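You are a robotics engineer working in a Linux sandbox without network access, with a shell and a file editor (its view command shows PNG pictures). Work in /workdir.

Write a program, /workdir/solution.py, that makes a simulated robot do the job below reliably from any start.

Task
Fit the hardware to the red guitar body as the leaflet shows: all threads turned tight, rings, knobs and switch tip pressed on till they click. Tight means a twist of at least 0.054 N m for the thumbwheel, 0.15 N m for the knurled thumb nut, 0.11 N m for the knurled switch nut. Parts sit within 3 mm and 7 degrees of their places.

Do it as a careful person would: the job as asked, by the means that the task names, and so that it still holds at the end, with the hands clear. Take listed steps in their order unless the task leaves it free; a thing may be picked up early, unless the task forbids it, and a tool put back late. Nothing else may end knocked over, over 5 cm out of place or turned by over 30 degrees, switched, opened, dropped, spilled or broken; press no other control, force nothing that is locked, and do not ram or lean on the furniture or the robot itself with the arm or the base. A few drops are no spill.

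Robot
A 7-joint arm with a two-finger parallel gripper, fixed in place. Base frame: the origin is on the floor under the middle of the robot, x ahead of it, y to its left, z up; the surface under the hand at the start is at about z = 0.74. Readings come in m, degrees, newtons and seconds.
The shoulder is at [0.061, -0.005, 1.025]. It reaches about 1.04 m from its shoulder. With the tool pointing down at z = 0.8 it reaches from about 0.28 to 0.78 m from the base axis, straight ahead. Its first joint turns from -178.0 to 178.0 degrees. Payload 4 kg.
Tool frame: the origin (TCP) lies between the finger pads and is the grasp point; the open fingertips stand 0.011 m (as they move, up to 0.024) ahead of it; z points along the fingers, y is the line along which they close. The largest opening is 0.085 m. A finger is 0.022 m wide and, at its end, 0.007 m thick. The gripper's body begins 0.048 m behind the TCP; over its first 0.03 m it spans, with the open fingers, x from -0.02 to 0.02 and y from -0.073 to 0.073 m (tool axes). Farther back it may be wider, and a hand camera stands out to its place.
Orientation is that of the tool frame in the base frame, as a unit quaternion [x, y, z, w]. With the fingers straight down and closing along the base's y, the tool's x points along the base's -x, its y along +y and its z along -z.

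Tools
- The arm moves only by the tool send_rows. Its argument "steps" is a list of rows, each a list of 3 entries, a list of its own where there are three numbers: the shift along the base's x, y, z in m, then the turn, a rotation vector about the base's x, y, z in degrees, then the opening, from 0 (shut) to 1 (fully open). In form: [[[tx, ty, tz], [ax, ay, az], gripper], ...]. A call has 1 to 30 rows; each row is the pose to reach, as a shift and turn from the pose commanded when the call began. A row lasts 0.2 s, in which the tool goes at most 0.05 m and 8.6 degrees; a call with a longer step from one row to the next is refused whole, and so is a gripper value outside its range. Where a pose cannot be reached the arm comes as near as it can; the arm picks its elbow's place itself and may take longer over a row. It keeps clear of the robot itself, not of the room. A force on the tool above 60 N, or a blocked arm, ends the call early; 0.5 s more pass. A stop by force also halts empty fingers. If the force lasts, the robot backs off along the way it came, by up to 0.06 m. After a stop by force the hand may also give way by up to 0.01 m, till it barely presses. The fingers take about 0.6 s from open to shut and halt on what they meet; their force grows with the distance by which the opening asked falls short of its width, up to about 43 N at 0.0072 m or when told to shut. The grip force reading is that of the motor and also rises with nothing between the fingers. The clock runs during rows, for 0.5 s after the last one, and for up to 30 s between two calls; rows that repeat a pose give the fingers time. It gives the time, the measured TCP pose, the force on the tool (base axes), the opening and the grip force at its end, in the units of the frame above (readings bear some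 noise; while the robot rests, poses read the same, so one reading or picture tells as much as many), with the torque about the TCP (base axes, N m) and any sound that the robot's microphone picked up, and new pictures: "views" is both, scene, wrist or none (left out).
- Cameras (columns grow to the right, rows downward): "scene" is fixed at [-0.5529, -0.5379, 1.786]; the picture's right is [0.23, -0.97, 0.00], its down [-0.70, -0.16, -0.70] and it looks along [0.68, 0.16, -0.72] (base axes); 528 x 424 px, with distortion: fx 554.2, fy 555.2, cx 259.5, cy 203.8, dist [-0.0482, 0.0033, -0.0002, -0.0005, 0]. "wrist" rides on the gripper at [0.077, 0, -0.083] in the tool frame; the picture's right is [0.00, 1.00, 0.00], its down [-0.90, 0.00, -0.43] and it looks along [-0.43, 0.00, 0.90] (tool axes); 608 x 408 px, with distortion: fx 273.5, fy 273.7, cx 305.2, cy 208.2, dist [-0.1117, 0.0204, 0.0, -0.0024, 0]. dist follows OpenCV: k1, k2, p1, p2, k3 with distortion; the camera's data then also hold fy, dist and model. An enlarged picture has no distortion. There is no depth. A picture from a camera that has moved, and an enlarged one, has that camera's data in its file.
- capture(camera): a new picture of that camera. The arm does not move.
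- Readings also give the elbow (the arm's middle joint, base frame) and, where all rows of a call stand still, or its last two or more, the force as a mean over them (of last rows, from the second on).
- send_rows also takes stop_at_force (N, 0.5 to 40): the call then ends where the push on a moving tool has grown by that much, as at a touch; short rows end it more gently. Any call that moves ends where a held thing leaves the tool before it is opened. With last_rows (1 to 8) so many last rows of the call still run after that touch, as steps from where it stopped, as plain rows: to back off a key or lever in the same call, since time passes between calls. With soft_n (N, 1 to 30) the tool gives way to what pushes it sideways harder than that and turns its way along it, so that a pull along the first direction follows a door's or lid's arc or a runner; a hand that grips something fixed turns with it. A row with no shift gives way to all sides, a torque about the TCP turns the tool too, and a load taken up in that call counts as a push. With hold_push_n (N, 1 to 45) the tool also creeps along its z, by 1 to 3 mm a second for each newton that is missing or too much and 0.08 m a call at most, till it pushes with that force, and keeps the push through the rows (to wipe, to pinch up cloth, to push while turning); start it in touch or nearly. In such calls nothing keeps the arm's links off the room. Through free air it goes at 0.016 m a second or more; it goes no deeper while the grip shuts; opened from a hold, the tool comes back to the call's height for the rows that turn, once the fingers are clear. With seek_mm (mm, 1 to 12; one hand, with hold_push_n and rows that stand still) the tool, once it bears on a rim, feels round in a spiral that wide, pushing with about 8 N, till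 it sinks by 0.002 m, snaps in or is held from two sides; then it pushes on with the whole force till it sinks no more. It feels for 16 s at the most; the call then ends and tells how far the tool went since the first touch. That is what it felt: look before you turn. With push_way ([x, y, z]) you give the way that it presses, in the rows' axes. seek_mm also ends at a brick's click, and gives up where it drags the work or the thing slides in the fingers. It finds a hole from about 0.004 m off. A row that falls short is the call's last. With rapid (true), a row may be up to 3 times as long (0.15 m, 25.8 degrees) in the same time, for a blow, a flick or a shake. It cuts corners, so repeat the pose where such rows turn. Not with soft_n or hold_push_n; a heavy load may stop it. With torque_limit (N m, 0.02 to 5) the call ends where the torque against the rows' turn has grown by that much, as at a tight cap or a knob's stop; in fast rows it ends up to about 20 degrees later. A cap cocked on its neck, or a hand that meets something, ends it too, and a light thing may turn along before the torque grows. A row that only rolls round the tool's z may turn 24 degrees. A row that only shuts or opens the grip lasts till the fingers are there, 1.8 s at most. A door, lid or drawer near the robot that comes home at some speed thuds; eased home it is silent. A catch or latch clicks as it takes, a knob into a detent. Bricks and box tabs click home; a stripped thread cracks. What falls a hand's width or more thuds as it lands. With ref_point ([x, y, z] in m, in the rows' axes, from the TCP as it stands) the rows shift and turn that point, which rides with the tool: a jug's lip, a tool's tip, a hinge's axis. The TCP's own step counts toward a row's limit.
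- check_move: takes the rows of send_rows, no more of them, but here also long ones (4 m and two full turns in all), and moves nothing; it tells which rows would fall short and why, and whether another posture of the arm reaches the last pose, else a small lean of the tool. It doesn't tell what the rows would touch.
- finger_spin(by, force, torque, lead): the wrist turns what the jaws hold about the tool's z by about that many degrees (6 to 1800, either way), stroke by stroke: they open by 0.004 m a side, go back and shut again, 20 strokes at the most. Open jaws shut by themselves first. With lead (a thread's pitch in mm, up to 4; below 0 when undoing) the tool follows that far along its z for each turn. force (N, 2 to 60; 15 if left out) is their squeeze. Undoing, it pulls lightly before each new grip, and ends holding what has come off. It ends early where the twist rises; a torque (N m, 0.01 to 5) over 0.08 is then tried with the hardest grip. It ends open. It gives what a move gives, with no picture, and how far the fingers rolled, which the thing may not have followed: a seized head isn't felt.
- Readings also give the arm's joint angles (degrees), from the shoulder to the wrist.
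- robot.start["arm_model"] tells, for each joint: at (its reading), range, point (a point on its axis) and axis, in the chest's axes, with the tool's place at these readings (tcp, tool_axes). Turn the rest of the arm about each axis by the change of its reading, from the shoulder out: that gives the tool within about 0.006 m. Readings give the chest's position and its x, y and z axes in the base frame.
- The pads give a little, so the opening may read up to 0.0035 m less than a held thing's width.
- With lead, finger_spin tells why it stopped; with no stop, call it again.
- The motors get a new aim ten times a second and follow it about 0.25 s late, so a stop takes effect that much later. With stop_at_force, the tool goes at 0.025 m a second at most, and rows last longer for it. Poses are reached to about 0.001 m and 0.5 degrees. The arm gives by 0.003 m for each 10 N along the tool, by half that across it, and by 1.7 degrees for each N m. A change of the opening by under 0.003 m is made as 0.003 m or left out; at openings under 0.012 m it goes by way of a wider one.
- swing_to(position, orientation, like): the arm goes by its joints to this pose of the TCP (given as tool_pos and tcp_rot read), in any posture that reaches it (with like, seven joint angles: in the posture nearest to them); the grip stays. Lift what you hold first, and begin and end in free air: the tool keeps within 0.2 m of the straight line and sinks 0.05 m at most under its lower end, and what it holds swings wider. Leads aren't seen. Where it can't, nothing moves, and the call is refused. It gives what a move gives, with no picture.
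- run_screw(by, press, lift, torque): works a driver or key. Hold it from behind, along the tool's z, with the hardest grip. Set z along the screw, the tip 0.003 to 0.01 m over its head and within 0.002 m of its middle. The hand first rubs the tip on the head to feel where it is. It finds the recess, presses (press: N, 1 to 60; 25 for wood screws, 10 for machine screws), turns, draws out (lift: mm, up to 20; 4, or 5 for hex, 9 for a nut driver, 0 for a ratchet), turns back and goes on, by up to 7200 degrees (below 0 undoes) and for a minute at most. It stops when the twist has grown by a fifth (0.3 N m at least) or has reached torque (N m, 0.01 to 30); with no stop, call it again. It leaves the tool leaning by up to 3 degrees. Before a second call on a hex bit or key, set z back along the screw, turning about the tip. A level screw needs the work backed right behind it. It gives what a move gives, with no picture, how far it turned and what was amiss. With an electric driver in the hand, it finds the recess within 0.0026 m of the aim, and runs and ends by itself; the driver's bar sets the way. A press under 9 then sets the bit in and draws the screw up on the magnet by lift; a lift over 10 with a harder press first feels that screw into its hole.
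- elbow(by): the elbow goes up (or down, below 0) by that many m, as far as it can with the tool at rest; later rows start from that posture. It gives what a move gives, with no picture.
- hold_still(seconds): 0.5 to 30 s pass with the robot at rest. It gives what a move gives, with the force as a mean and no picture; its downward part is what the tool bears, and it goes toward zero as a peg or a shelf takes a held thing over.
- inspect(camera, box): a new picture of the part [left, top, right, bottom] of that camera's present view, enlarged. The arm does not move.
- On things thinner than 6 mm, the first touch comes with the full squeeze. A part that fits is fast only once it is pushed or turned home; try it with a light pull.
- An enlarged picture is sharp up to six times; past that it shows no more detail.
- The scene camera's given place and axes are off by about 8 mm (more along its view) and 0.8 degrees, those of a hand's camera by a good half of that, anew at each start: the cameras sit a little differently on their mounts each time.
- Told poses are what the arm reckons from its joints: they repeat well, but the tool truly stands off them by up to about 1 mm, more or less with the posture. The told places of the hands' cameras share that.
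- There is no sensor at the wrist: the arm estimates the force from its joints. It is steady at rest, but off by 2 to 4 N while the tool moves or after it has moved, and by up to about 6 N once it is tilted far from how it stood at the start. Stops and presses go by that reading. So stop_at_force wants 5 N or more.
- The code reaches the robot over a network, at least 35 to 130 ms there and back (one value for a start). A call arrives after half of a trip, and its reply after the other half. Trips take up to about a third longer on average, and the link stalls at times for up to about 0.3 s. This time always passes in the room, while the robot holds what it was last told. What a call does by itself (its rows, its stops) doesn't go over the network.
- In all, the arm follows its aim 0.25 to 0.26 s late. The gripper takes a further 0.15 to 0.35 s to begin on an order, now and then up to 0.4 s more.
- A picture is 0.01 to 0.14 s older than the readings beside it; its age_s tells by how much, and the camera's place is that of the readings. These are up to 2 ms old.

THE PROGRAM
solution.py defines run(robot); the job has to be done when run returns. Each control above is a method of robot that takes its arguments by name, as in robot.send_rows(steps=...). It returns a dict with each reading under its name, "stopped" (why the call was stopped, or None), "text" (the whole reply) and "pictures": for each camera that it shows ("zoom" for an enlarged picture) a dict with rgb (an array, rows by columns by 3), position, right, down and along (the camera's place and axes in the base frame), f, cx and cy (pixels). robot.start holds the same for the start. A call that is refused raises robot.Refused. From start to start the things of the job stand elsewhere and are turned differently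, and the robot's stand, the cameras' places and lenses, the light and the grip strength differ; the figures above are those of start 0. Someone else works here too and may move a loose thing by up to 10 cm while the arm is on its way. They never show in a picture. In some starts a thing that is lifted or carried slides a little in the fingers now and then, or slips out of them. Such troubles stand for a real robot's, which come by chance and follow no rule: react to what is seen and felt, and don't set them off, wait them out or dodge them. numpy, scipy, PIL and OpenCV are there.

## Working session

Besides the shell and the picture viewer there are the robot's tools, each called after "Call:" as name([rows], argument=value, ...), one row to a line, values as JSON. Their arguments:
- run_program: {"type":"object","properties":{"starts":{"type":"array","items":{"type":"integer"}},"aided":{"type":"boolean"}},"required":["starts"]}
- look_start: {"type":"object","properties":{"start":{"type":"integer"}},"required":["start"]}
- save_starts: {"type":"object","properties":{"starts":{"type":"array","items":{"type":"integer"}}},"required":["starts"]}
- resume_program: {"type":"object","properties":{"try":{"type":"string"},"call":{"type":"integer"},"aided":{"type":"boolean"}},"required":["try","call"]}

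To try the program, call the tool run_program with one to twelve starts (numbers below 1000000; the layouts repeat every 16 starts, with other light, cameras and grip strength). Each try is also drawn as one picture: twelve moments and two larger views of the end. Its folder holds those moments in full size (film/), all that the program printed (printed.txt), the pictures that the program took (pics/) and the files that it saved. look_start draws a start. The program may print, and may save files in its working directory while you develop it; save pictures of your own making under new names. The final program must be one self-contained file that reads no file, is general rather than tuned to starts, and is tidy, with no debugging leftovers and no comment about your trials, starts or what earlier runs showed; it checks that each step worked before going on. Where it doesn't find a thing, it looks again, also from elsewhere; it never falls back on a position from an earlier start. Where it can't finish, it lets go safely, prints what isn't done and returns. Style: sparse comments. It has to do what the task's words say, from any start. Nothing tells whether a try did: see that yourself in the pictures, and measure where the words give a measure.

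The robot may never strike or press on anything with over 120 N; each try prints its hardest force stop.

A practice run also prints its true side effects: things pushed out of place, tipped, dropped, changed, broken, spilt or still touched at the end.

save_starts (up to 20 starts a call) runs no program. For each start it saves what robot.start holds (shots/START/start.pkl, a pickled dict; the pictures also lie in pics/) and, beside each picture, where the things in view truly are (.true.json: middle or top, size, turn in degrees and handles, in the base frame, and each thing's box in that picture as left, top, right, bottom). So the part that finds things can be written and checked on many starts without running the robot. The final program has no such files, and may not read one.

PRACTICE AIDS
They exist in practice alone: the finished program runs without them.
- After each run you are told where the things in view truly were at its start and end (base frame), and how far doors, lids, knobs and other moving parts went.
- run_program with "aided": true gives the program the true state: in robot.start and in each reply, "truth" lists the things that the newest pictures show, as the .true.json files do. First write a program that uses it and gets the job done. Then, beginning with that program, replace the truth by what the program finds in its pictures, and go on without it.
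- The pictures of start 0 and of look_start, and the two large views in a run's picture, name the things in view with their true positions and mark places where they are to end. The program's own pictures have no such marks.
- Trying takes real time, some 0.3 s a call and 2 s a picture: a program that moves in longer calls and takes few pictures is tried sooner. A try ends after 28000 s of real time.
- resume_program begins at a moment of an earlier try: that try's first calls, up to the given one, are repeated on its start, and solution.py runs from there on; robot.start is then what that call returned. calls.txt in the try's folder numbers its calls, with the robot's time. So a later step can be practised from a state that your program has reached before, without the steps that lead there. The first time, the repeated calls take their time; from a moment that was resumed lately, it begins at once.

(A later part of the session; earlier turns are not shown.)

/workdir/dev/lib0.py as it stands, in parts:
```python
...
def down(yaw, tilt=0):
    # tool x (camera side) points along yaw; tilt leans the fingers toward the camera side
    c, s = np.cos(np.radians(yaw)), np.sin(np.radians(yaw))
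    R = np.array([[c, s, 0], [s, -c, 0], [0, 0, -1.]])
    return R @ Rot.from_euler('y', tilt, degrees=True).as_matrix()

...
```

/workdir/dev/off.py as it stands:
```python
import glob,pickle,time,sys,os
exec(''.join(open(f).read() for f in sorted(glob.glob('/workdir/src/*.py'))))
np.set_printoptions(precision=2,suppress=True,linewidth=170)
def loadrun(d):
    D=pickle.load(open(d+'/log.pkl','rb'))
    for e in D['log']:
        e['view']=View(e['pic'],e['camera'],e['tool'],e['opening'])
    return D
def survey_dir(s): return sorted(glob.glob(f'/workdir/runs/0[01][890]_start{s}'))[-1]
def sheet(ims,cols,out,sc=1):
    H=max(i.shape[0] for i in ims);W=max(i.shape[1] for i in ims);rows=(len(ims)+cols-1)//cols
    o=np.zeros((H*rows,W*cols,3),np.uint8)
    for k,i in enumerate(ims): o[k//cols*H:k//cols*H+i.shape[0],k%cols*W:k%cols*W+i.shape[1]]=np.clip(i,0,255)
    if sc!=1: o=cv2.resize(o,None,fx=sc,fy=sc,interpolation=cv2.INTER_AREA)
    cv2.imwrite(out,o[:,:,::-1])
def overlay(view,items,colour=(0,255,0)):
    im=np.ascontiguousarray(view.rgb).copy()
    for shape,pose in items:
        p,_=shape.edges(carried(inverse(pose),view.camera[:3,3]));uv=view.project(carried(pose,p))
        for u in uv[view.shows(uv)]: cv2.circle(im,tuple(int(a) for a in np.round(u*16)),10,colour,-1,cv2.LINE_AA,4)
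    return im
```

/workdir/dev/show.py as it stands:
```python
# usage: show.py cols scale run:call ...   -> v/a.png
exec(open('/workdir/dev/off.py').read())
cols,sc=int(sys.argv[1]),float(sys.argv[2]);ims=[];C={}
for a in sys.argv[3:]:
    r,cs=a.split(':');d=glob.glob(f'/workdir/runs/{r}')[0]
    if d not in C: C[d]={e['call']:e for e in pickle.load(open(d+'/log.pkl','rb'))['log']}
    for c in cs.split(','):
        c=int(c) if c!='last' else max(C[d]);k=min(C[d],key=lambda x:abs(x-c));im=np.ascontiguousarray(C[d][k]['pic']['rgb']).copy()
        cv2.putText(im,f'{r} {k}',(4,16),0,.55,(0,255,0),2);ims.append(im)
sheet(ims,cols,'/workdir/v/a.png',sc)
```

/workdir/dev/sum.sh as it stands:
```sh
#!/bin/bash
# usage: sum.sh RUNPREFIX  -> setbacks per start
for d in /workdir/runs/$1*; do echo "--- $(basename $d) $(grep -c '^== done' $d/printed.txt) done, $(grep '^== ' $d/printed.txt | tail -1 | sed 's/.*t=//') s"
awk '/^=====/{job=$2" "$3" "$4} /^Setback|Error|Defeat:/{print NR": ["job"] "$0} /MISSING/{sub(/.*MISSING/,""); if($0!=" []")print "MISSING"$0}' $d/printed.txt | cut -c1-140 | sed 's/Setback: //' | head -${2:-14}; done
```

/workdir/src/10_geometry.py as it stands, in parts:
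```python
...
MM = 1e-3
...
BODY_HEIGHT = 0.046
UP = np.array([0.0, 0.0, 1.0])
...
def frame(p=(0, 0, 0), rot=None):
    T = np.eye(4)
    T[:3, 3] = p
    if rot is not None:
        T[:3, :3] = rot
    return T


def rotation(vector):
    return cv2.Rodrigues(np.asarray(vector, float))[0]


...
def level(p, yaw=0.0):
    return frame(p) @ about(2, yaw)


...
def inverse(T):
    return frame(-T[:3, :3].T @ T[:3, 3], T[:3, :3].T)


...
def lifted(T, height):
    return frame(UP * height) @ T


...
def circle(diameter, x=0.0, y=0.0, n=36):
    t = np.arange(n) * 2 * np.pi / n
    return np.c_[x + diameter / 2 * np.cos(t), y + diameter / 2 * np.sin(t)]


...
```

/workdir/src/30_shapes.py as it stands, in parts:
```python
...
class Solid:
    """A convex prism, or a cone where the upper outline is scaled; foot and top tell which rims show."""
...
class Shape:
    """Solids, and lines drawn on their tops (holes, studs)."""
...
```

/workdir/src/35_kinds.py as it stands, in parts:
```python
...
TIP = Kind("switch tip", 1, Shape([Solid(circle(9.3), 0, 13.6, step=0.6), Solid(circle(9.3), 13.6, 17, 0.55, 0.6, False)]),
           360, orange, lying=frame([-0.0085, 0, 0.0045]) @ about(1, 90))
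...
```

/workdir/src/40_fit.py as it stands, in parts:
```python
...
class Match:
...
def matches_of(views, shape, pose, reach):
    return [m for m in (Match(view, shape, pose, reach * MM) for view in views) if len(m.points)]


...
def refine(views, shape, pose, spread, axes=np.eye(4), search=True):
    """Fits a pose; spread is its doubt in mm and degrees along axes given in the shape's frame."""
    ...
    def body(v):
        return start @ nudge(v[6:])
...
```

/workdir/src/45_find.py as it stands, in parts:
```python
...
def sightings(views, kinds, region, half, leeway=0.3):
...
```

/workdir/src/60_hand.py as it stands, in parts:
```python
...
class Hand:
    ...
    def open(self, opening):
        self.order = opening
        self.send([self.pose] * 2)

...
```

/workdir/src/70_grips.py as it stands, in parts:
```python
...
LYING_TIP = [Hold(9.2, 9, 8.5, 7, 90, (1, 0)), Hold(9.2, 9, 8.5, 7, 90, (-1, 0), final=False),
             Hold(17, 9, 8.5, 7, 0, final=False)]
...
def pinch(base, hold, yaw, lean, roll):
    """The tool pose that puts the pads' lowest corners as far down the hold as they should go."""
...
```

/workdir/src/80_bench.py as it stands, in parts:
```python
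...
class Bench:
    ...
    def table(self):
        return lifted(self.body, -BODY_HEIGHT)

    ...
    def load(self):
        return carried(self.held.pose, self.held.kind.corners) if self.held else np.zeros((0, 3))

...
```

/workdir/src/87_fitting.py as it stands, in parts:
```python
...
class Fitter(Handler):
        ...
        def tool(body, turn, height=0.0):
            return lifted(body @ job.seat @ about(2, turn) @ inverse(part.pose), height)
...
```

```bash
cd /workdir && cat > dev/p.sh <<'E'
#!/bin/bash
# usage: p.sh RUN_START ranges [width]
sed -n "$2" /workdir/runs/$1/printed.txt | sed -e 's/the twist at the wrist rose to the torque asked for/TIGHT/; s/by=20 //; s/ lead=0.05//; s/fingers rolled/roll/; s/  */ /g; s/\[ /[/g; s/ \]/]/g; s/-0\. /0 /g; s/\. / /g; s/\.\]/]/g; s/send stop_a=/stop/' | cut -c1-${3:-150}
E
chmod +x dev/p.sh; dev/p.sh 021_start0 '104,140p;172,182p'
```

```text
 [248] insert foot [-0.2 0 7.7] rot[-0.1 -0.2 0.1]
 #254 stop7 p[-132.9 40.7 40.9] F[-0.2 -1.5 0.7] w26.4 j7=68 row 8: touch 
 #268 send torque=0.31 p[-133.2 41.4 44.4] F[-0.5 -0.8 2.2] w17.7 j7=-93 row 14: the held thing left the tool 
 #273 fing torque=0.25 p[-133.4 44 37.7] F[0.1 -0.1 -0.2] w30.4 j7=12 TIGHT {'roll': 2.0, 'strokes': 2}
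 #277 fing torque=0.25 p[-132.9 42.9 37] F[-0.6 -0.8 -0.5] w30.4 j7=10 TIGHT {'roll': 2.0, 'strokes': 2}
 [282] sits True [0 -0.2 0.1] rot[-0.6 0.2 0.5] sup 0.95
== done at call 282 t=770
===== thumb nut (-133, -41)
 [284] watch [-383.4 63.7 0.3] rot[0 0 -0] sup 0.92
 [284] approach thumb nut final=True cost=0.0 tilt=0 width=21 open=32 held=[0 0 26.2]
 #286 stop8 p[-383.4 63.5 -19.3] F[-0.8 -0.1 -0.9] w32.5 j7=2 
 [288] grasp w=20.8 g=35
 [290] check_hold shift [0.1 -0.5 -0] rot [0 0 0.1] sup 0.92 0.92 w=20.8
 [291] sight_body [-0.3 -0.6] sup 0.88
 #295 stop7 p[-132.9 -41.5 44.2] F[-0.6 -1.3 0.7] w20.8 j7=4 row 7: touch 
 [295] insert foot [-0.1 0.1 7.8] rot[0 -0.1 0.3]
 #301 stop7 p[-133 -41 40.8] F[0.3 -0.5 0.3] w27.9 j7=65 row 8: touch 
 #315 send torque=0.31 p[-134.2 -41.8 42.2] F[0.7 -0.4 -0.5] w20.8 j7=61 row 5: the held thing left the tool 
 #320 fing torque=0.25 p[-132.1 -44.3 36.5] F[0.4 -0.6 -0.1] w31.6 j7=-21 {'roll': 20.0, 'strokes': 1}
 #327 send torque=0.31 p[-133.4 -42 42] F[-0.5 0.1 1] w19.5 j7=-50 row 11: the torque grew by the amount asked 
 #332 fing torque=0.25 p[-132 -44.6 37] F[-0.2 0 0] w31.6 j7=-10 {'roll': 20.0, 'strokes': 2}
 #339 send torque=0.31 p[-132.5 -39.7 44.2] F[0.3 0.2 -0.8] w18.9 j7=98 row 3: the held thing left the tool 
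 #344 fing torque=0.25 p[-132.2 -44.5 36.9] F[0.9 -0.9 -1.2] w31.6 j7=-10 {'roll': 20.0, 'strokes': 1}
 #351 send torque=0.31 p[-132.5 -40.8 44.3] F[-2 -1.1 4.4] w17.7 j7=-83 
 #356 fing torque=0.25 p[-132.4 -44.9 36.9] F[-0.7 1 0] w31.6 j7=5 {'roll': 20.0, 'strokes': 2}
 #363 send torque=0.31 p[-133.1 -39.9 44.4] F[1.8 -0.5 0] w18.0 j7=130 row 2: the held thing left the tool 
 #368 fing torque=0.25 p[-133.4 -45 38.1] F[-0.1 0.3 -0.1] w31.6 j7=5 {'roll': 20.0, 'strokes': 1}
 #375 send torque=0.31 p[-132.1 -40.1 44.3] F[0.2 0.7 0.9] w18.0 j7=76 row 5: the held thing left the tool 
 #380 fing torque=0.25 p[-132.9 -44.2 36.7] F[0.4 1 0.6] w31.6 j7=0 TIGHT {'roll': 19.0, 'strokes': 2}
 #384 fing torque=0.25 p[-132.2 -44.4 37.4] F[-0.4 0.5 0.7] w31.6 j7=-1 {'roll': 20.0, 'strokes': 2}
 #391 send torque=0.31 p[-133.7 -41.5 44.1] F[0.5 -0.3 5.3] w17.7 j7=-75 
 #396 fing torque=0.25 p[-133.4 -44.7 37.9] F[-0.7 -0.3 -0.6] w31.6 j7=22 {'roll': 19.0, 'strokes': 1}
Setback: the thumb nut does not come tight.
 #405 stop7 p[-133.4 -40.9 40.7] F[0.1 0.5 0.7] w27.6 j7=70 row 8: touch 
 #419 send torque=0.31 p[-133.4 -40.3 44.4] F[0.4 -1 -0.1] w17.7 j7=87 row 3: the held thing left the tool 
 #424 fing torque=0.25 p[-132.2 -44.6 36.6] F[-0.1 0.7 -0.5] w31.6 j7=-33 {'roll': 20.0, 'strokes': 2}
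 #431 send torque=0.31 p[-133.5 -42.2 41.4] F[-2 0.6 -1.1] w20.1 j7=81 row 4: the torque grew by the amount asked 
 #616 fing torque=0.25 p[-132.9 -43.9 37.4] F[-0.1 -1.9 0.9] w31.9 j7=4 {'roll': 20.0, 'strokes': 1}
Setback: the thumb nut does not come tight.
 #625 stop7 p[-133.6 -41.1 40.9] F[-0.1 -1.2 1.6] w27.9 j7=70 row 7: touch 
 #639 send torque=0.31 p[-133.6 -40.3 44.2] F[-2.2 -1.6 4.1] w17.7 j7=-89 
 #644 fing torque=0.25 p[-133 -43.8 36.7] F[0.6 0 0.6] w31.3 j7=2 {'roll': 20.0, 'strokes': 1}
 #651 send torque=0.31 p[-133.6 -41.7 44.2] F[-3.2 1.1 5.2] w18.0 j7=-78 
 #656 fing torque=0.25 p[-132.9 -44.2 37.4] F[0.7 -0.6 0.5] w31.3 j7=19 {'roll': 20.0, 'strokes': 1}
 #663 send torque=0.31 p[-132.1 -41.8 44] F[-2.7 -0.8 5.6] w17.7 j7=-78 
 #668 fing torque=0.25 p[-132.6 -43.9 38] F[-0.6 -1.7 1] w31.9 j7=16 {'roll': 20.0, 'strokes': 2}
 #675 send torque=0.31 p[-131.7 -40.3 44.4] F[0.2 -0.1 0.3] w18.3 j7=126 row 3: the held thing left the tool 
 #680 fing torque=0.25 p[-133.2 -44.5 36.4] F[0.6 -1.5 -0.1] w31.9 j7=14 {'roll': 20.0, 'strokes': 1}
```

```bash
cd /workdir && dev/p.sh 021_start0 '222,243p;264,282p;314,345p;372,388p'
```

```text
== done at call 780 t=2253
===== black pickup (-45, 0)
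 [783] watch [-402.9 -163.5 0.1] rot[0 0.4 152.1] sup 0.91
 [783] approach pickup final=True cost=0.7 tilt=0 width=38 open=49 held=[0 0 35.6]
 #785 stop8 p[-402.7 -163.8 -10.1] F[-0.5 0.4 -0.3] w49.6 j7=-54 
 #787 send p[-402.8 -162.6 6.5] F[0.1 0.8 -0.6] w27.3 j7=-55 row 4: the held thing left the tool 
 [787] grasp FAILED sup [0.92, 0.91]
Setback: the pickup has slipped out of the fingers.
 [791] scan [-402.8 -162.6 0] found [('pickup', '[-404.5 -162.4 0.6] rot[0.1 -0.1 149.3]', 0.85)]
 [793] watch [-404.5 -161.7 0.3] rot[0 0.3 149.3] sup 0.91
 [793] approach pickup final=True cost=0.7 tilt=0 width=38 open=49 held=[0 0 35.6]
 #795 stop8 p[-403.6 -161.5 -10.5] F[0.3 0.2 0.4] w49.3 j7=-56 
 [797] grasp w=38.1 g=34
 [799] check_hold shift [0.4 0.1 0] rot [0 0 0.1] sup 0.88 0.88 w=38.1
 [800] sight_body [-0.6 -0.8] sup 0.97
 #804 stop7 p[-44.3 -0.4 23.5] F[0.5 -0.9 -0.3] w38.1 j7=13 
 [804] insert foot [-0.8 -0.2 0.1] rot[0 0.1 -0.1]
 [807] sits True [-0.6 0.7 -0.4] rot[-0.3 0 -0] sup 0.89
== done at call 807 t=2302
===== silver pickup (45, 0)
 [809] watch [356.9 -162.7 0.1] rot[-0.1 0 20.5] sup 0.89
 [809] approach pickup final=True cost=0.6 tilt=0 width=38 open=49 held=[0 0 35.6]
== done at call 841 t=2362
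===== ring (45, 0)
 [843] watch [-274.9 12.7 -0.4] rot[0 -0.1 6.6] sup 0.95
 [843] approach ring final=False cost=9.2 tilt=0 width=8 open=19 held=[0 39.7 24.9]
 #845 stop8 p[-270.8 -26.6 -21.5] F[0.8 -0.3 0.6] w19.5 j7=64 
 [847] grasp w=8.4 g=42
 #848 send p[-175.7 12.9 54.5] F[0 0.3 -0.7] w0.0 j7=46 row 9: the held thing left the tool 
 [848] set_aside FAILED sup [0.95, 0.95]
Setback: the arm was held up on its way (stopped in row 9: the held thing left the tool; the commanded pose is now the measured one).
Setback: the ring has slipped out of the fingers.
 [852] scan [-175.7 12.9 0] found [('ring', '[-190 42.4 46.1] rot[0 0.1 160.7]', 0.95)]
 [854] watch [-190.3 43.1 46.2] rot[-0.1 0 160.8] sup 0.97
 [854] approach ring final=True cost=1.3 tilt=0 width=48 open=56 held=[0 0 22.3]
 #856 stop8 p[-190.3 42.7 22.8] F[-0.6 0 0.8] w56.1 j7=-22 
 [858] grasp w=48.0 g=42
 [860] check_hold shift [0.3 -0.4 0] rot [0 0 0] sup 0.94 0.95 w=48.0
 [861] sight_body [-0.6 -0.6] sup 0.97
 #865 stop7 p[45 -1.1 24.2] F[-0.5 0.5 4.2] w48.0 j7=21 
 [866] insert foot [0 -0.2 1.4] rot[-0.1 0 -0.2]
 [911] grasp w=17.0 g=38
 #913 stop7 p[14.8 76.5 24.6] F[-0.9 -0.4 2.2] w17.0 j7=15 
 [915] set_aside [6.5 76 4.5] rot[0 90 -0]
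 [918] watch [6.2 74.6 50.9] rot[0.3 90 -0.3] sup 0.87
 [918] approach switch tip final=True cost=3.5 tilt=54 width=9 open=20 held=[-2.8 0 28.4]
 #920 stop8 p[28 74.6 23.2] F[-1.1 -0.4 0.2] w20.8 j7=124 
 #921 stop8 p[27.7 74 24] F[-0.5 0 0.5] w20.8 j7=124 
 [923] grasp w=9.3 g=43
 [925] check_hold shift [2.2 -1 -1.7] rot [0.4 -2 -0.4] sup 0.78 0.88 w=9.3
 [926] sight_body [-0.3 -0.7] sup 0.87
 #930 stop7 p[113.9 97.7 43.9] F[0.3 -1.7 -0.6] w9.3 j7=62 row 7: touch 
 #931 send hold_p=9 seek_m=3 p[117.8 96.3 34.8] F[-0.3 -0.3 1.2] w9.3 j7=63 row 10: it sank and bears again, or is held from two sides {'the tool went
 [931] insert foot [3.7 0.5 0.9] rot[-0.4 -0.2 0]
 [938] sits False [-0.1 -0.1 2.1] rot[-0.4 0.7 -0] sup 0.38
 [943] sits False [-0.2 0 2.2] rot[-0.1 -0.7 -0] sup 0.38
Setback: the switch tip is not in its place.
 [947] scan [128.7 91.3 0] found [('switch tip', '[141.9 87.4 50.4] rot[15.7 89 -15.7]', 0.78)]
 [949] watch [142.3 87.4 50.6] rot[16.5 88.9 -16.5] sup 0.69
 [949] approach switch tip final=True cost=3.5 tilt=54 width=9 open=20 held=[-2.8 0 28.4]
 #951 stop8 p[162.5 79.6 24.2] F[-2.3 0.1 -0.5] w20.5 j7=126 
 #952 stop8 p[162.3 79.4 23.2] F[-2.6 0.7 -0.2] w20.5 j7=126 
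 [954] grasp w=9.3 g=42
 [956] check_hold shift [5.7 -0.4 -3.9] rot [-1.5 11.3 1.4] sup 0.58 0.81 w=9.3
 [957] sight_body [-0.5 -0.7] sup 0.84
 #961 stop7 p[113.5 98 40.7] F[0.3 -0.4 -1.1] w9.3 j7=64 row 7: touch 
 #962 send hold_p=9 seek_m=3 p[115.7 95.9 33.5] F[1 -1.1 -0.3] w9.3 j7=63 row 10: it sank and bears again, or is held from two sides {'the tool went s
 [962] insert foot [2.3 -0.6 2.6] rot[0.6 -0.5 0]
 [969] sits False [-0.1 -0.1 1.9] rot[-0.2 -0.1 -0] sup 0.39
 [974] sits False [-0.2 -0.1 1.9] rot[-0.1 0.1 -0] sup 0.37
Setback: the switch tip is not in its place.
 [978] scan [128.5 91.3 0] found [('switch tip', '[141 85.1 50.4] rot[27.1 87 -27.1]', 0.75)]
 [980] watch [141.3 85.3 50.6] rot[27.9 86.9 -27.9] sup 0.67
 [1048] sits False [-0.1 0 1.8] rot[0 -0.4 0] sup 0.37
Setback: the switch tip is not in its place.
 [1052] scan [128.3 91.4 0] found [('switch tip', '[146.8 77.4 50.7] rot[17.5 88.7 -17.5]', 0.69)]
 [1054] watch [147 77.3 50.9] rot[16.9 88.8 -16.9] sup 0.86
 [1054] approach switch tip final=True cost=3.5 tilt=54 width=9 open=20 held=[-2.8 0 28.4]
 #1056 stop8 p[166.5 69.9 23.9] F[-2.1 0.8 -1.7] w20.5 j7=135 
 [1058] grasp w=9.3 g=43
 [1061] check_hold shift [2.3 -0.9 -1.7] rot [1.5 -1.1 -0.8] sup 0.80 0.91 w=9.3
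 [1062] sight_body [-0.5 0.3] sup 0.92
 #1066 stop7 p[144.2 94.7 43.4] F[-0.3 1 0.3] w9.3 j7=-42 row 7: touch 
 #1067 send hold_p=9 seek_m=3 p[147.5 94.8 38] F[0 0.8 0] w9.3 j7=-40 row 10: it sank and bears again, or is held from two sides {'the tool went since
 #1068 send hold_p=9 seek_m=3 p[147.5 94.9 33.9] F[-1 0.5 -0.4] w9.3 j7=-38 row 10: it sank and bears again, or is held from two sides {'the tool went
 [1068] insert foot [-2.8 -0.3 1.2] rot[-2.6 -2 1]
 [1071] sits True [-0.6 0.2 1.2] rot[-1 -0.8 -0] sup 0.85
== done at call 1071 t=2804
===== black knob (-177, -84)
 [1074] watch [-319.8 -85.8 -0.4] rot[-0.1 -0.1 0] sup 0.88
```

```bash
cd /workdir && dev/p.sh 021_start5 '119,128p;168,180p;196,218p' ; echo; dev/p.sh 021_start11 '58,70p'; echo; grep -h check_hold runs/02[01]_*/printed.txt | sed 's/[][]/ /g' | awk '{x=$4<0?-$4:$4; z=$6<0?-$6:$6; if(x>0.7||z>0.3) print}' | sed 's/  */ /g'
```

```text
== done at call 338 t=897
===== thumb nut (-133, -41)
 [340] watch [-365.1 53.3 0.2] rot[0 0 -0] sup 0.89
 [340] approach thumb nut final=True cost=0.0 tilt=0 width=21 open=32 held=[0 0 26.2]
 #342 stop8 p[-365 53 -19.8] F[1 -0.1 -0.2] w31.5 j7=6 
 [345] grasp FAILED sup [0.88, 0.89]
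Setback: the thumb nut was not gripped.
 [349] scan [-365.1 53.3 0] found [('thumb nut', '[-407.3 127.5 -0.2] rot[0 0 -0]', 0.94)]
 [351] watch [-407.3 127.5 0.1] rot[0 0 -0] sup 0.87
 [351] approach thumb nut final=True cost=0.0 tilt=0 width=21 open=32 held=[0 0 26.2]
 #443 stop8 p[-387.2 -135.3 -10.5] F[0 0.6 -0.6] w49.3 j7=-68 
 [445] grasp w=38.0 g=30
 #446 send p[-284.4 -99.4 33.6] F[1 1.2 -1.4] w29.3 j7=-45 row 7: the held thing left the tool 
 [446] insert FAILED sup [0.98, 0.98]
Setback: the arm was held up on its way (stopped in row 7: the held thing left the tool; the commanded pose is now the measured one).
Setback: the pickup has slipped out of the fingers.
 [450] scan [-284.4 -99.4 0] found [('pickup', '[-279.6 -108.6 -0.1] rot[0 0 5.3]', 0.72)]
 [452] watch [-279.6 -109.2 0.3] rot[-0.2 0 5.3] sup 0.88
 [452] approach pickup final=True cost=0.2 tilt=0 width=38 open=49 held=[0 0 35.6]
 #454 stop8 p[-279.6 -109.4 -10.3] F[1 1.4 0.4] w48.8 j7=-14 
 [456] grasp w=38.0 g=32
 [458] check_hold shift [-0.1 -0.3 0] rot [0 0 0.1] sup 0.88 0.86 w=38.0
 [459] sight_body [-0.3 -0.3] sup 0.97
===== ring (-45, 0)
 [484] watch [255.6 10.2 -0.2] rot[0 0 -0.3] sup 0.95
 [484] approach ring final=True cost=0.3 tilt=0 width=48 open=59 held=[0 0 22.3]
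 #486 stop8 p[255.8 10.1 -23.6] F[0.3 0.4 -1.1] w59.2 j7=40 
 [488] grasp w=48.0 g=37
 [490] check_hold shift [-0.1 0 -0] rot [0 0 -0] sup 0.95 0.96 w=48.0
 [491] sight_body [-0.5 -0.4] sup 0.95
 #495 stop7 p[-45.8 -0.2 26.3] F[0 1.6 0.6] w48.0 j7=11 row 13: touch 
 #496 send hold_p=9 seek_m=3 p[-44.8 -1 26.7] F[1.7 1.2 -0.1] w48.0 j7=12 row 10: it sank and bears again, or is held from two sides {'the tool went s
 #497 send hold_p=9 seek_m=3 p[-44.9 -1.1 26.7] F[1.6 0.9 0.1] w48.0 j7=12 row 10: it sank and bears again, or is held from two sides {'the tool went 
 #498 send hold_p=9 seek_m=3 p[-44.9 -0.8 26.5] F[0.9 0.2 0.2] w48.0 j7=12 row 10: it sank and bears again, or is held from two sides {'the tool went 
 [499] insert FAILED sup [0.96, 0.95]
Setback: the ring did not go on.
 [502] check_hold shift [0.1 0 2.2] rot [-0.3 0 -0.1] sup 0.55 0.97 w=48.0
 [503] sight_body [-0.4 -0.2] sup 0.93
 #504 send p[-45.3 -0.6 51.4] F[-0.3 0.9 -0.4] w36.7 j7=11 row 3: the held thing left the tool 
 #507 stop7 p[-45 -0.5 32.1] F[0.2 0.9 -0.3] w40.0 j7=12 
 [507] insert FAILED sup [0.97, 0.93]
Setback: the ring has slipped out of the fingers.
 [511] scan [-45 -0.5 0] found []
 [514] scan [-140 -90 0] found []
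 [517] scan [-140 100 0] found []
 [520] scan [80 -90 0] found []

== done at call 160 t=378
===== tailpiece (-133, 0)
 [163] watch [-348.2 138.1 0.5] rot[0 0 68.2] sup 0.80
 [163] approach tailpiece final=True cost=0.4 tilt=0 width=18 open=29 held=[0 0 25.8]
 #165 stop8 p[-348.3 138.1 -19.7] F[1.2 1.7 0.3] w29.6 j7=46 
 [167] grasp w=18.7 g=38
 #168 send p[-266.9 66.2 32.7] F[0.8 2.8 -1.3] w8.8 j7=26 row 7: the held thing left the tool 
 [168] insert FAILED sup [0.85, 0.8]
Setback: the arm was held up on its way (stopped in row 7: the held thing left the tool; the commanded pose is now the measured one).
Setback: the tailpiece has slipped out of the fingers.
 [172] scan [-266.9 66.2 0] found []
 [175] scan [-360 100 0] found []
 [178] scan [-140 100 0] found []

 119 check_hold shift 0.3 1.1 -0.6 rot -0.6 -0.1 -0. sup 0.86 0.87 w=35.1
 41 check_hold shift 0.5 -0.5 0.4 rot -0.4 0.1 1.7 sup 0.95 0.95 w=16.7
 925 check_hold shift 2.2 -1. -1.7 rot 0.4 -2. -0.4 sup 0.78 0.88 w=9.3
 956 check_hold shift 5.7 -0.4 -3.9 rot -1.5 11.3 1.4 sup 0.58 0.81 w=9.3
 987 check_hold shift 5.8 -0.1 -3.9 rot -2.3 10.8 2. sup 0.54 0.82 w=9.3
 1029 check_hold shift 2.8 -1.1 -3.7 rot 2.3 13.2 -2. sup 0.55 0.86 w=9.3
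 1061 check_hold shift 2.3 -0.9 -1.7 rot 1.5 -1.1 -0.8 sup 0.80 0.91 w=9.3
 266 check_hold shift -0.8 -0. -0.3 rot -0.3 0.1 0.4 sup 0.95 0.95 w=20.8
 502 check_hold shift 0.1 0. 2.2 rot -0.3 0. -0.1 sup 0.55 0.97 w=48.0
 524 check_hold shift 2.9 0.7 -2.3 rot 1.2 -2.2 -0.8 sup 0.75 0.84 w=9.2
```

```bash
cd /workdir && python3 - <<'E'
import pickle
for r in ('021_start5','021_start11'):
    L=pickle.load(open(f'/workdir/runs/{r}/log.pkl','rb'))['log']
    print(r,[(e['call'],e['by'][:5]) for e in L if (r.endswith('5') and 440<e['call']<510) or (r.endswith('11') and 135<e['call']<175)])
E
```

```text
021_start5 [(441, 'watch'), (449, 'scan'), (450, 'scan'), (452, 'watch'), (458, 'check'), (459, 'h'), (466, 'sits'), (468, 'watch'), (474, 'check'), (475, 'h'), (482, 'sits'), (484, 'watch'), (490, 'check'), (491, 'h'), (502, 'check'), (503, 'h')]
021_start11 [(139, 'sits'), (141, 'watch'), (143, 'watch'), (145, 'watch'), (152, 'check'), (153, 'h'), (160, 'sits'), (163, 'watch'), (171, 'scan'), (172, 'scan'), (174, 'scan')]
```

```bash
cd /workdir && python3 dev/show.py 3 0.7 021_start5:490,502,510,511 021_start11:171,172 021_start0:925,956,last
```

```text
(no output)
```

View /workdir/v/a.png

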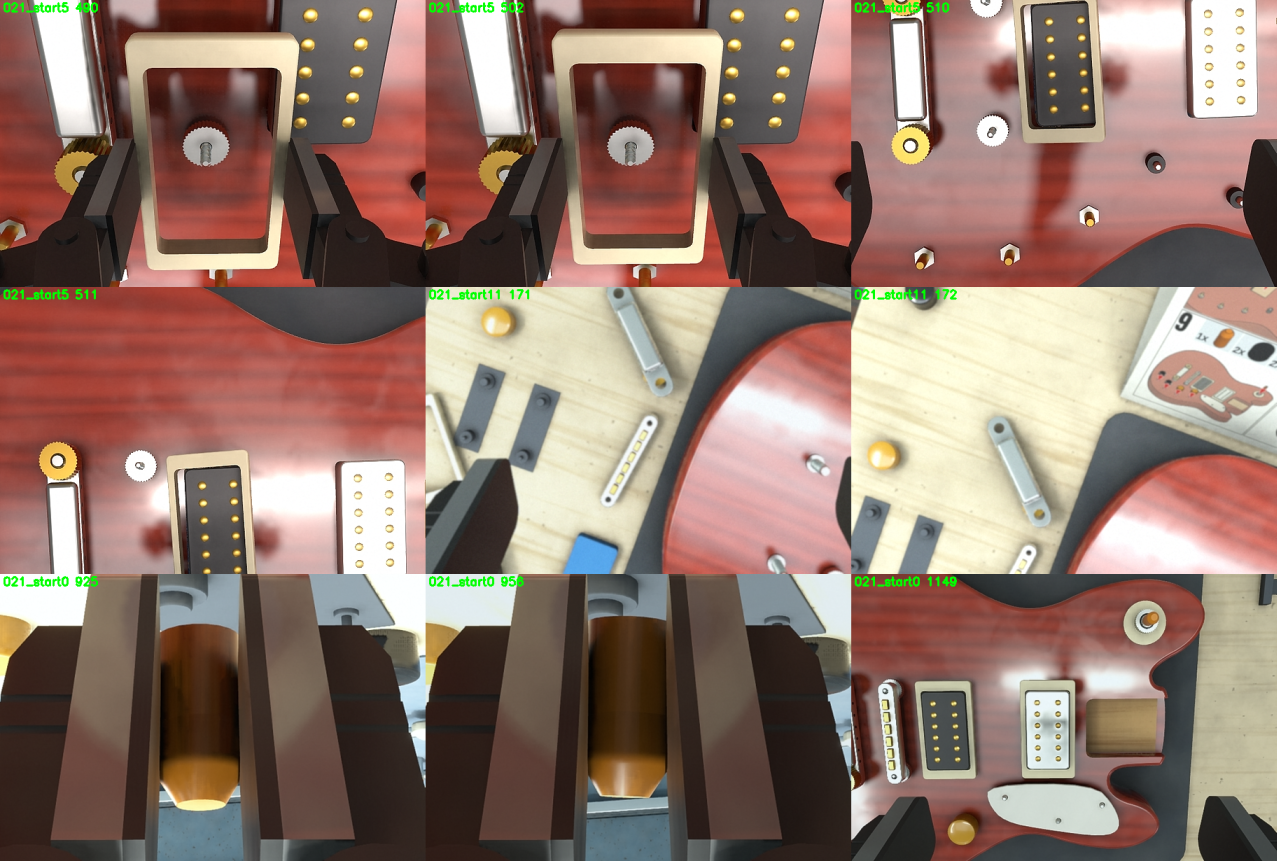

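```bash
cd /workdir
dev/p.sh 021_start0 '306,313p'; dev/p.sh 021_start7 '232,262p' | grep -v sight
cat > /tmp/t.py <<'E'
exec(open('/workdir/dev/off.py').read())
ims=[]
for r,calls in (('021_start0',(918,925,1061,1071)),('021_start7',(517,524))):
    D=loadrun('/workdir/runs/'+r);L={e['call']:e['view'] for e in D['log']}
    S=pickle.load(open(sorted(glob.glob(f'/workdir/runs/{r}/state_*.pkl'))[-1],'rb'));body=S['body']
    for c in calls:
        c=min(L,key=lambda x:abs(x-c));v=L[c]
        if c in(925,1061,524):
            H=inverse(pinch(np.eye(4),LYING_TIP[0],180,54,0))@TIP.lying;print(H[:3,3]*1e3);P=v.tool@H
        elif c==1071: P=body@level([.129,.092,.012]);P=refine([v],TIP.shape,P,(.5,.5,.01,.01,.01,.01))
        else:
            P=body@level([.015,.076,0])@TIP.lying
            f=sightings([v],[TIP],body@frame([.015,.076,0]),(.01,.01)) ;P=f[0].pose if f else P
        ims.append(overlay(v,[(TIP.shape,P)]))
sheet(ims,3,'/workdir/v/a.png',.8)
E
python3 /tmp/t.py
```

```text
 #902 stop7 p[-88.6 -1 34.1] F[0.2 -0.5 3] w12.7 j7=4 
 [902] insert foot [0.3 -0.3 0.1] rot[0 0.1 0.2]
 [905] sits True [0.1 0.1 1.3] rot[0.8 0.1 0.2] sup 0.84
== done at call 905 t=2473
===== switch tip (129, 92)
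 [907] watch [284.6 -143.3 4.4] rot[68.4 69.8 -68.4] sup 0.71
 [907] approach switch tip final=False cost=7.4 tilt=0 width=17 open=28 held=[0 -8.5 19.8]
 #909 stop8 p[284.5 -151.2 -21.9] F[-0.3 -0.5 -0.5] w27.9 j7=-12 
 #507 stop8 p[285.4 -154.9 -20.9] F[-0.2 2.1 0.9] w19.7 j7=26 
 [509] grasp w=9.7 g=57
 #512 stop7 p[-181.9 5 25.2] F[-0.9 2.1 1.6] w9.7 j7=-38 
 [514] set_aside [-190.4 0.8 4.5] rot[-23.5 87.8 23.5]
 [517] watch [-190.9 2.4 50.8] rot[-24.5 87.6 24.5] sup 0.82
 [517] approach switch tip final=True cost=3.7 tilt=54 width=9 open=20 held=[-2.8 0 28.4]
 #519 stop8 p[-172.7 14.1 23.7] F[1.6 0.8 -1.5] w20.0 j7=133 
 [521] grasp w=9.2 g=57
 [524] check_hold shift [2.9 0.7 -2.3] rot [1.2 -2.2 -0.8] sup 0.75 0.84 w=9.2
 #529 stop7 p[142.2 84.1 44.6] F[1.1 2.7 -0.8] w9.2 j7=-70 row 8: touch 
 #530 send hold_p=9 seek_m=3 p[139.3 83.8 35.3] F[1.4 1.9 -1.1] w9.2 j7=-69 row 10: it sank and bears again, or is held from two sides {'the tool went
 [530] insert foot [2.3 1.4 1.6] rot[-0.3 -0.9 0.2]
 [538] sits False [0.2 -0.4 1.7] rot[0.1 0.6 -0] sup 0.36
 [543] sits False [-0.3 -0.6 -6.5] rot[0.6 0.6 0] sup 0.51
Setback: the switch tip is not in its place.
 [547] scan [129 90.5 0] found [('switch tip', '[118.1 113.7 50.7] rot[109.4 31 -109.4]', 0.76)]
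 [549] watch [118.4 113.8 50.6] rot[108.9 31.6 -109] sup 0.71
 [549] approach switch tip final=False cost=8.5 tilt=20 width=17 open=28 held=[-6.3 8.5 21.3]
 #551 stop8 p[112.2 108 26.5] F[1.8 2.1 0.1] w28.4 j7=72 
 [553] grasp w=17.3 g=44
 #555 stop7 p[15 75.5 26.5] F[1 1.7 -0.4] w17.3 j7=22 
 [557] set_aside [23.2 73.8 4.5] rot[-119.3 15.7 119.3]
 [560] watch [23.6 74.6 51] rot[-119.4 15.5 119.4] sup 0.89
 [560] approach switch tip final=True cost=3.5 tilt=54 width=9 open=20 held=[-2.8 0 28.4]
 #562 stop8 p[3.3 79.8 23.3] F[-1.9 0.8 -1] w20.8 j7=-96 
 #563 stop8 p[2.6 80.3 24.6] F[-2.9 1.1 -2.7] w20.8 j7=-96 
 [565] grasp w=9.2 g=58
 [567] check_hold shift [0.5 0.6 0] rot [0 0 0.6] sup 0.72 0.83 w=9.2
 #572 stop7 p[146.5 80.9 40.6] F[0.6 2.2 -2.5] w9.2 j7=-64 row 11: touch 
[-2.75 -0.   28.44]
[-2.75 -0.   28.44]
[-2.75 -0.   28.44]
```

View /workdir/v/a.png

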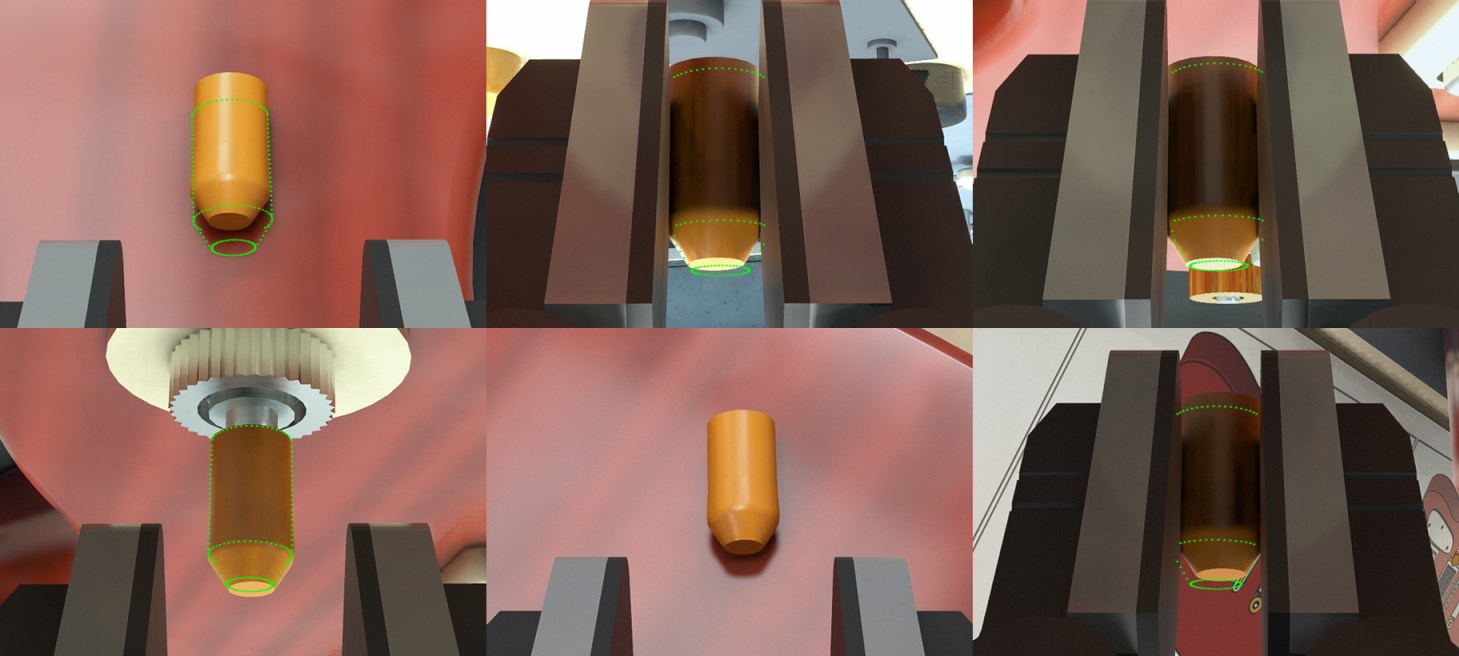

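```bash
cd /workdir && cat > dev/t_tip.py <<'E'
exec(open('/workdir/dev/off.py').read())
import re
items=[]
for r in ('021_start0','021_start7'):
    D=loadrun('/workdir/runs/'+r);L={e['call']:e['view'] for e in D['log']}
    S=pickle.load(open(sorted(glob.glob(f'/workdir/runs/{r}/state_*.pkl'))[-1],'rb'));body=S['body'];table=lifted(body,-BODY_HEIGHT)
    on=False
    for line in open(f'/workdir/runs/{r}/printed.txt'):
        if line.startswith('====='): on='tip' in line
        m=re.match(r' \[(\d+)\] (watch|sits True) \[(.*?)\] rot\[(.*?)\]',line)
        if on and m:
            p,rv=(np.array(m[i].split(),float) for i in (3,4))
            P=frame(p*MM,rotation(np.radians(rv)))
            if m[2]=='watch': items.append((L[int(m[1])],table@P,True))
            else: items.append((L[int(m[1])],body@level([.129,.092,.012]),False))
def shape(d,z1,L,t): return Shape([Solid(circle(d),0,z1,step=.6),Solid(circle(d),z1,L,t,.6,False)])
def score(x,show=False):
    sh=shape(*x);tot=[];ims=[]
    for v,P,ly in items:
        ax=frame(UP*.009,P[:3,:3].T)
        Q=refine([v],sh,P,(.7,.7,.1,.01,.01,2 if ly else .01),ax)
        ms=matches_of([v],sh,Q,.7);m=ms[0]
        tot.append(np.mean(m.weight*np.exp(-(m.offset/m.scale/.00015)**2)));ims.append(overlay(v,[(sh,Q)]))
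    if show: sheet(ims[:8],4,'/workdir/v/a.png',.6);print(np.array(tot))
    return np.mean(tot)
x=np.array([9.3,13.6,17.6,.55]);best=score(x);print(len(items),score([9.3,13.6,17,.55]),best)
for st in (1,.5):
  for i,h in list(enumerate([.15,.5,.3,.04]))*2:
    for sg in (1,-1):
        y=x.copy();y[i]+=sg*h*st;s=score(y)
        if s>best: best,x=s,y;break
  print(x,best)
score(x,True)
E
time python3 dev/t_tip.py
```

```text
16 0.5166518047731405 0.5269036763666546
[ 9.3  14.1  17.3   0.55] 0.5622370556805683
[ 9.3  14.35 17.45  0.57] 0.579443286801872
[0.7  0.7  0.53 0.39 0.36 0.38 0.4  0.54 0.54 0.69 0.61 0.65 0.74 0.7  0.71 0.62]
real	0m12.372s
user	0m18.561s
sys	0m1.036s
```

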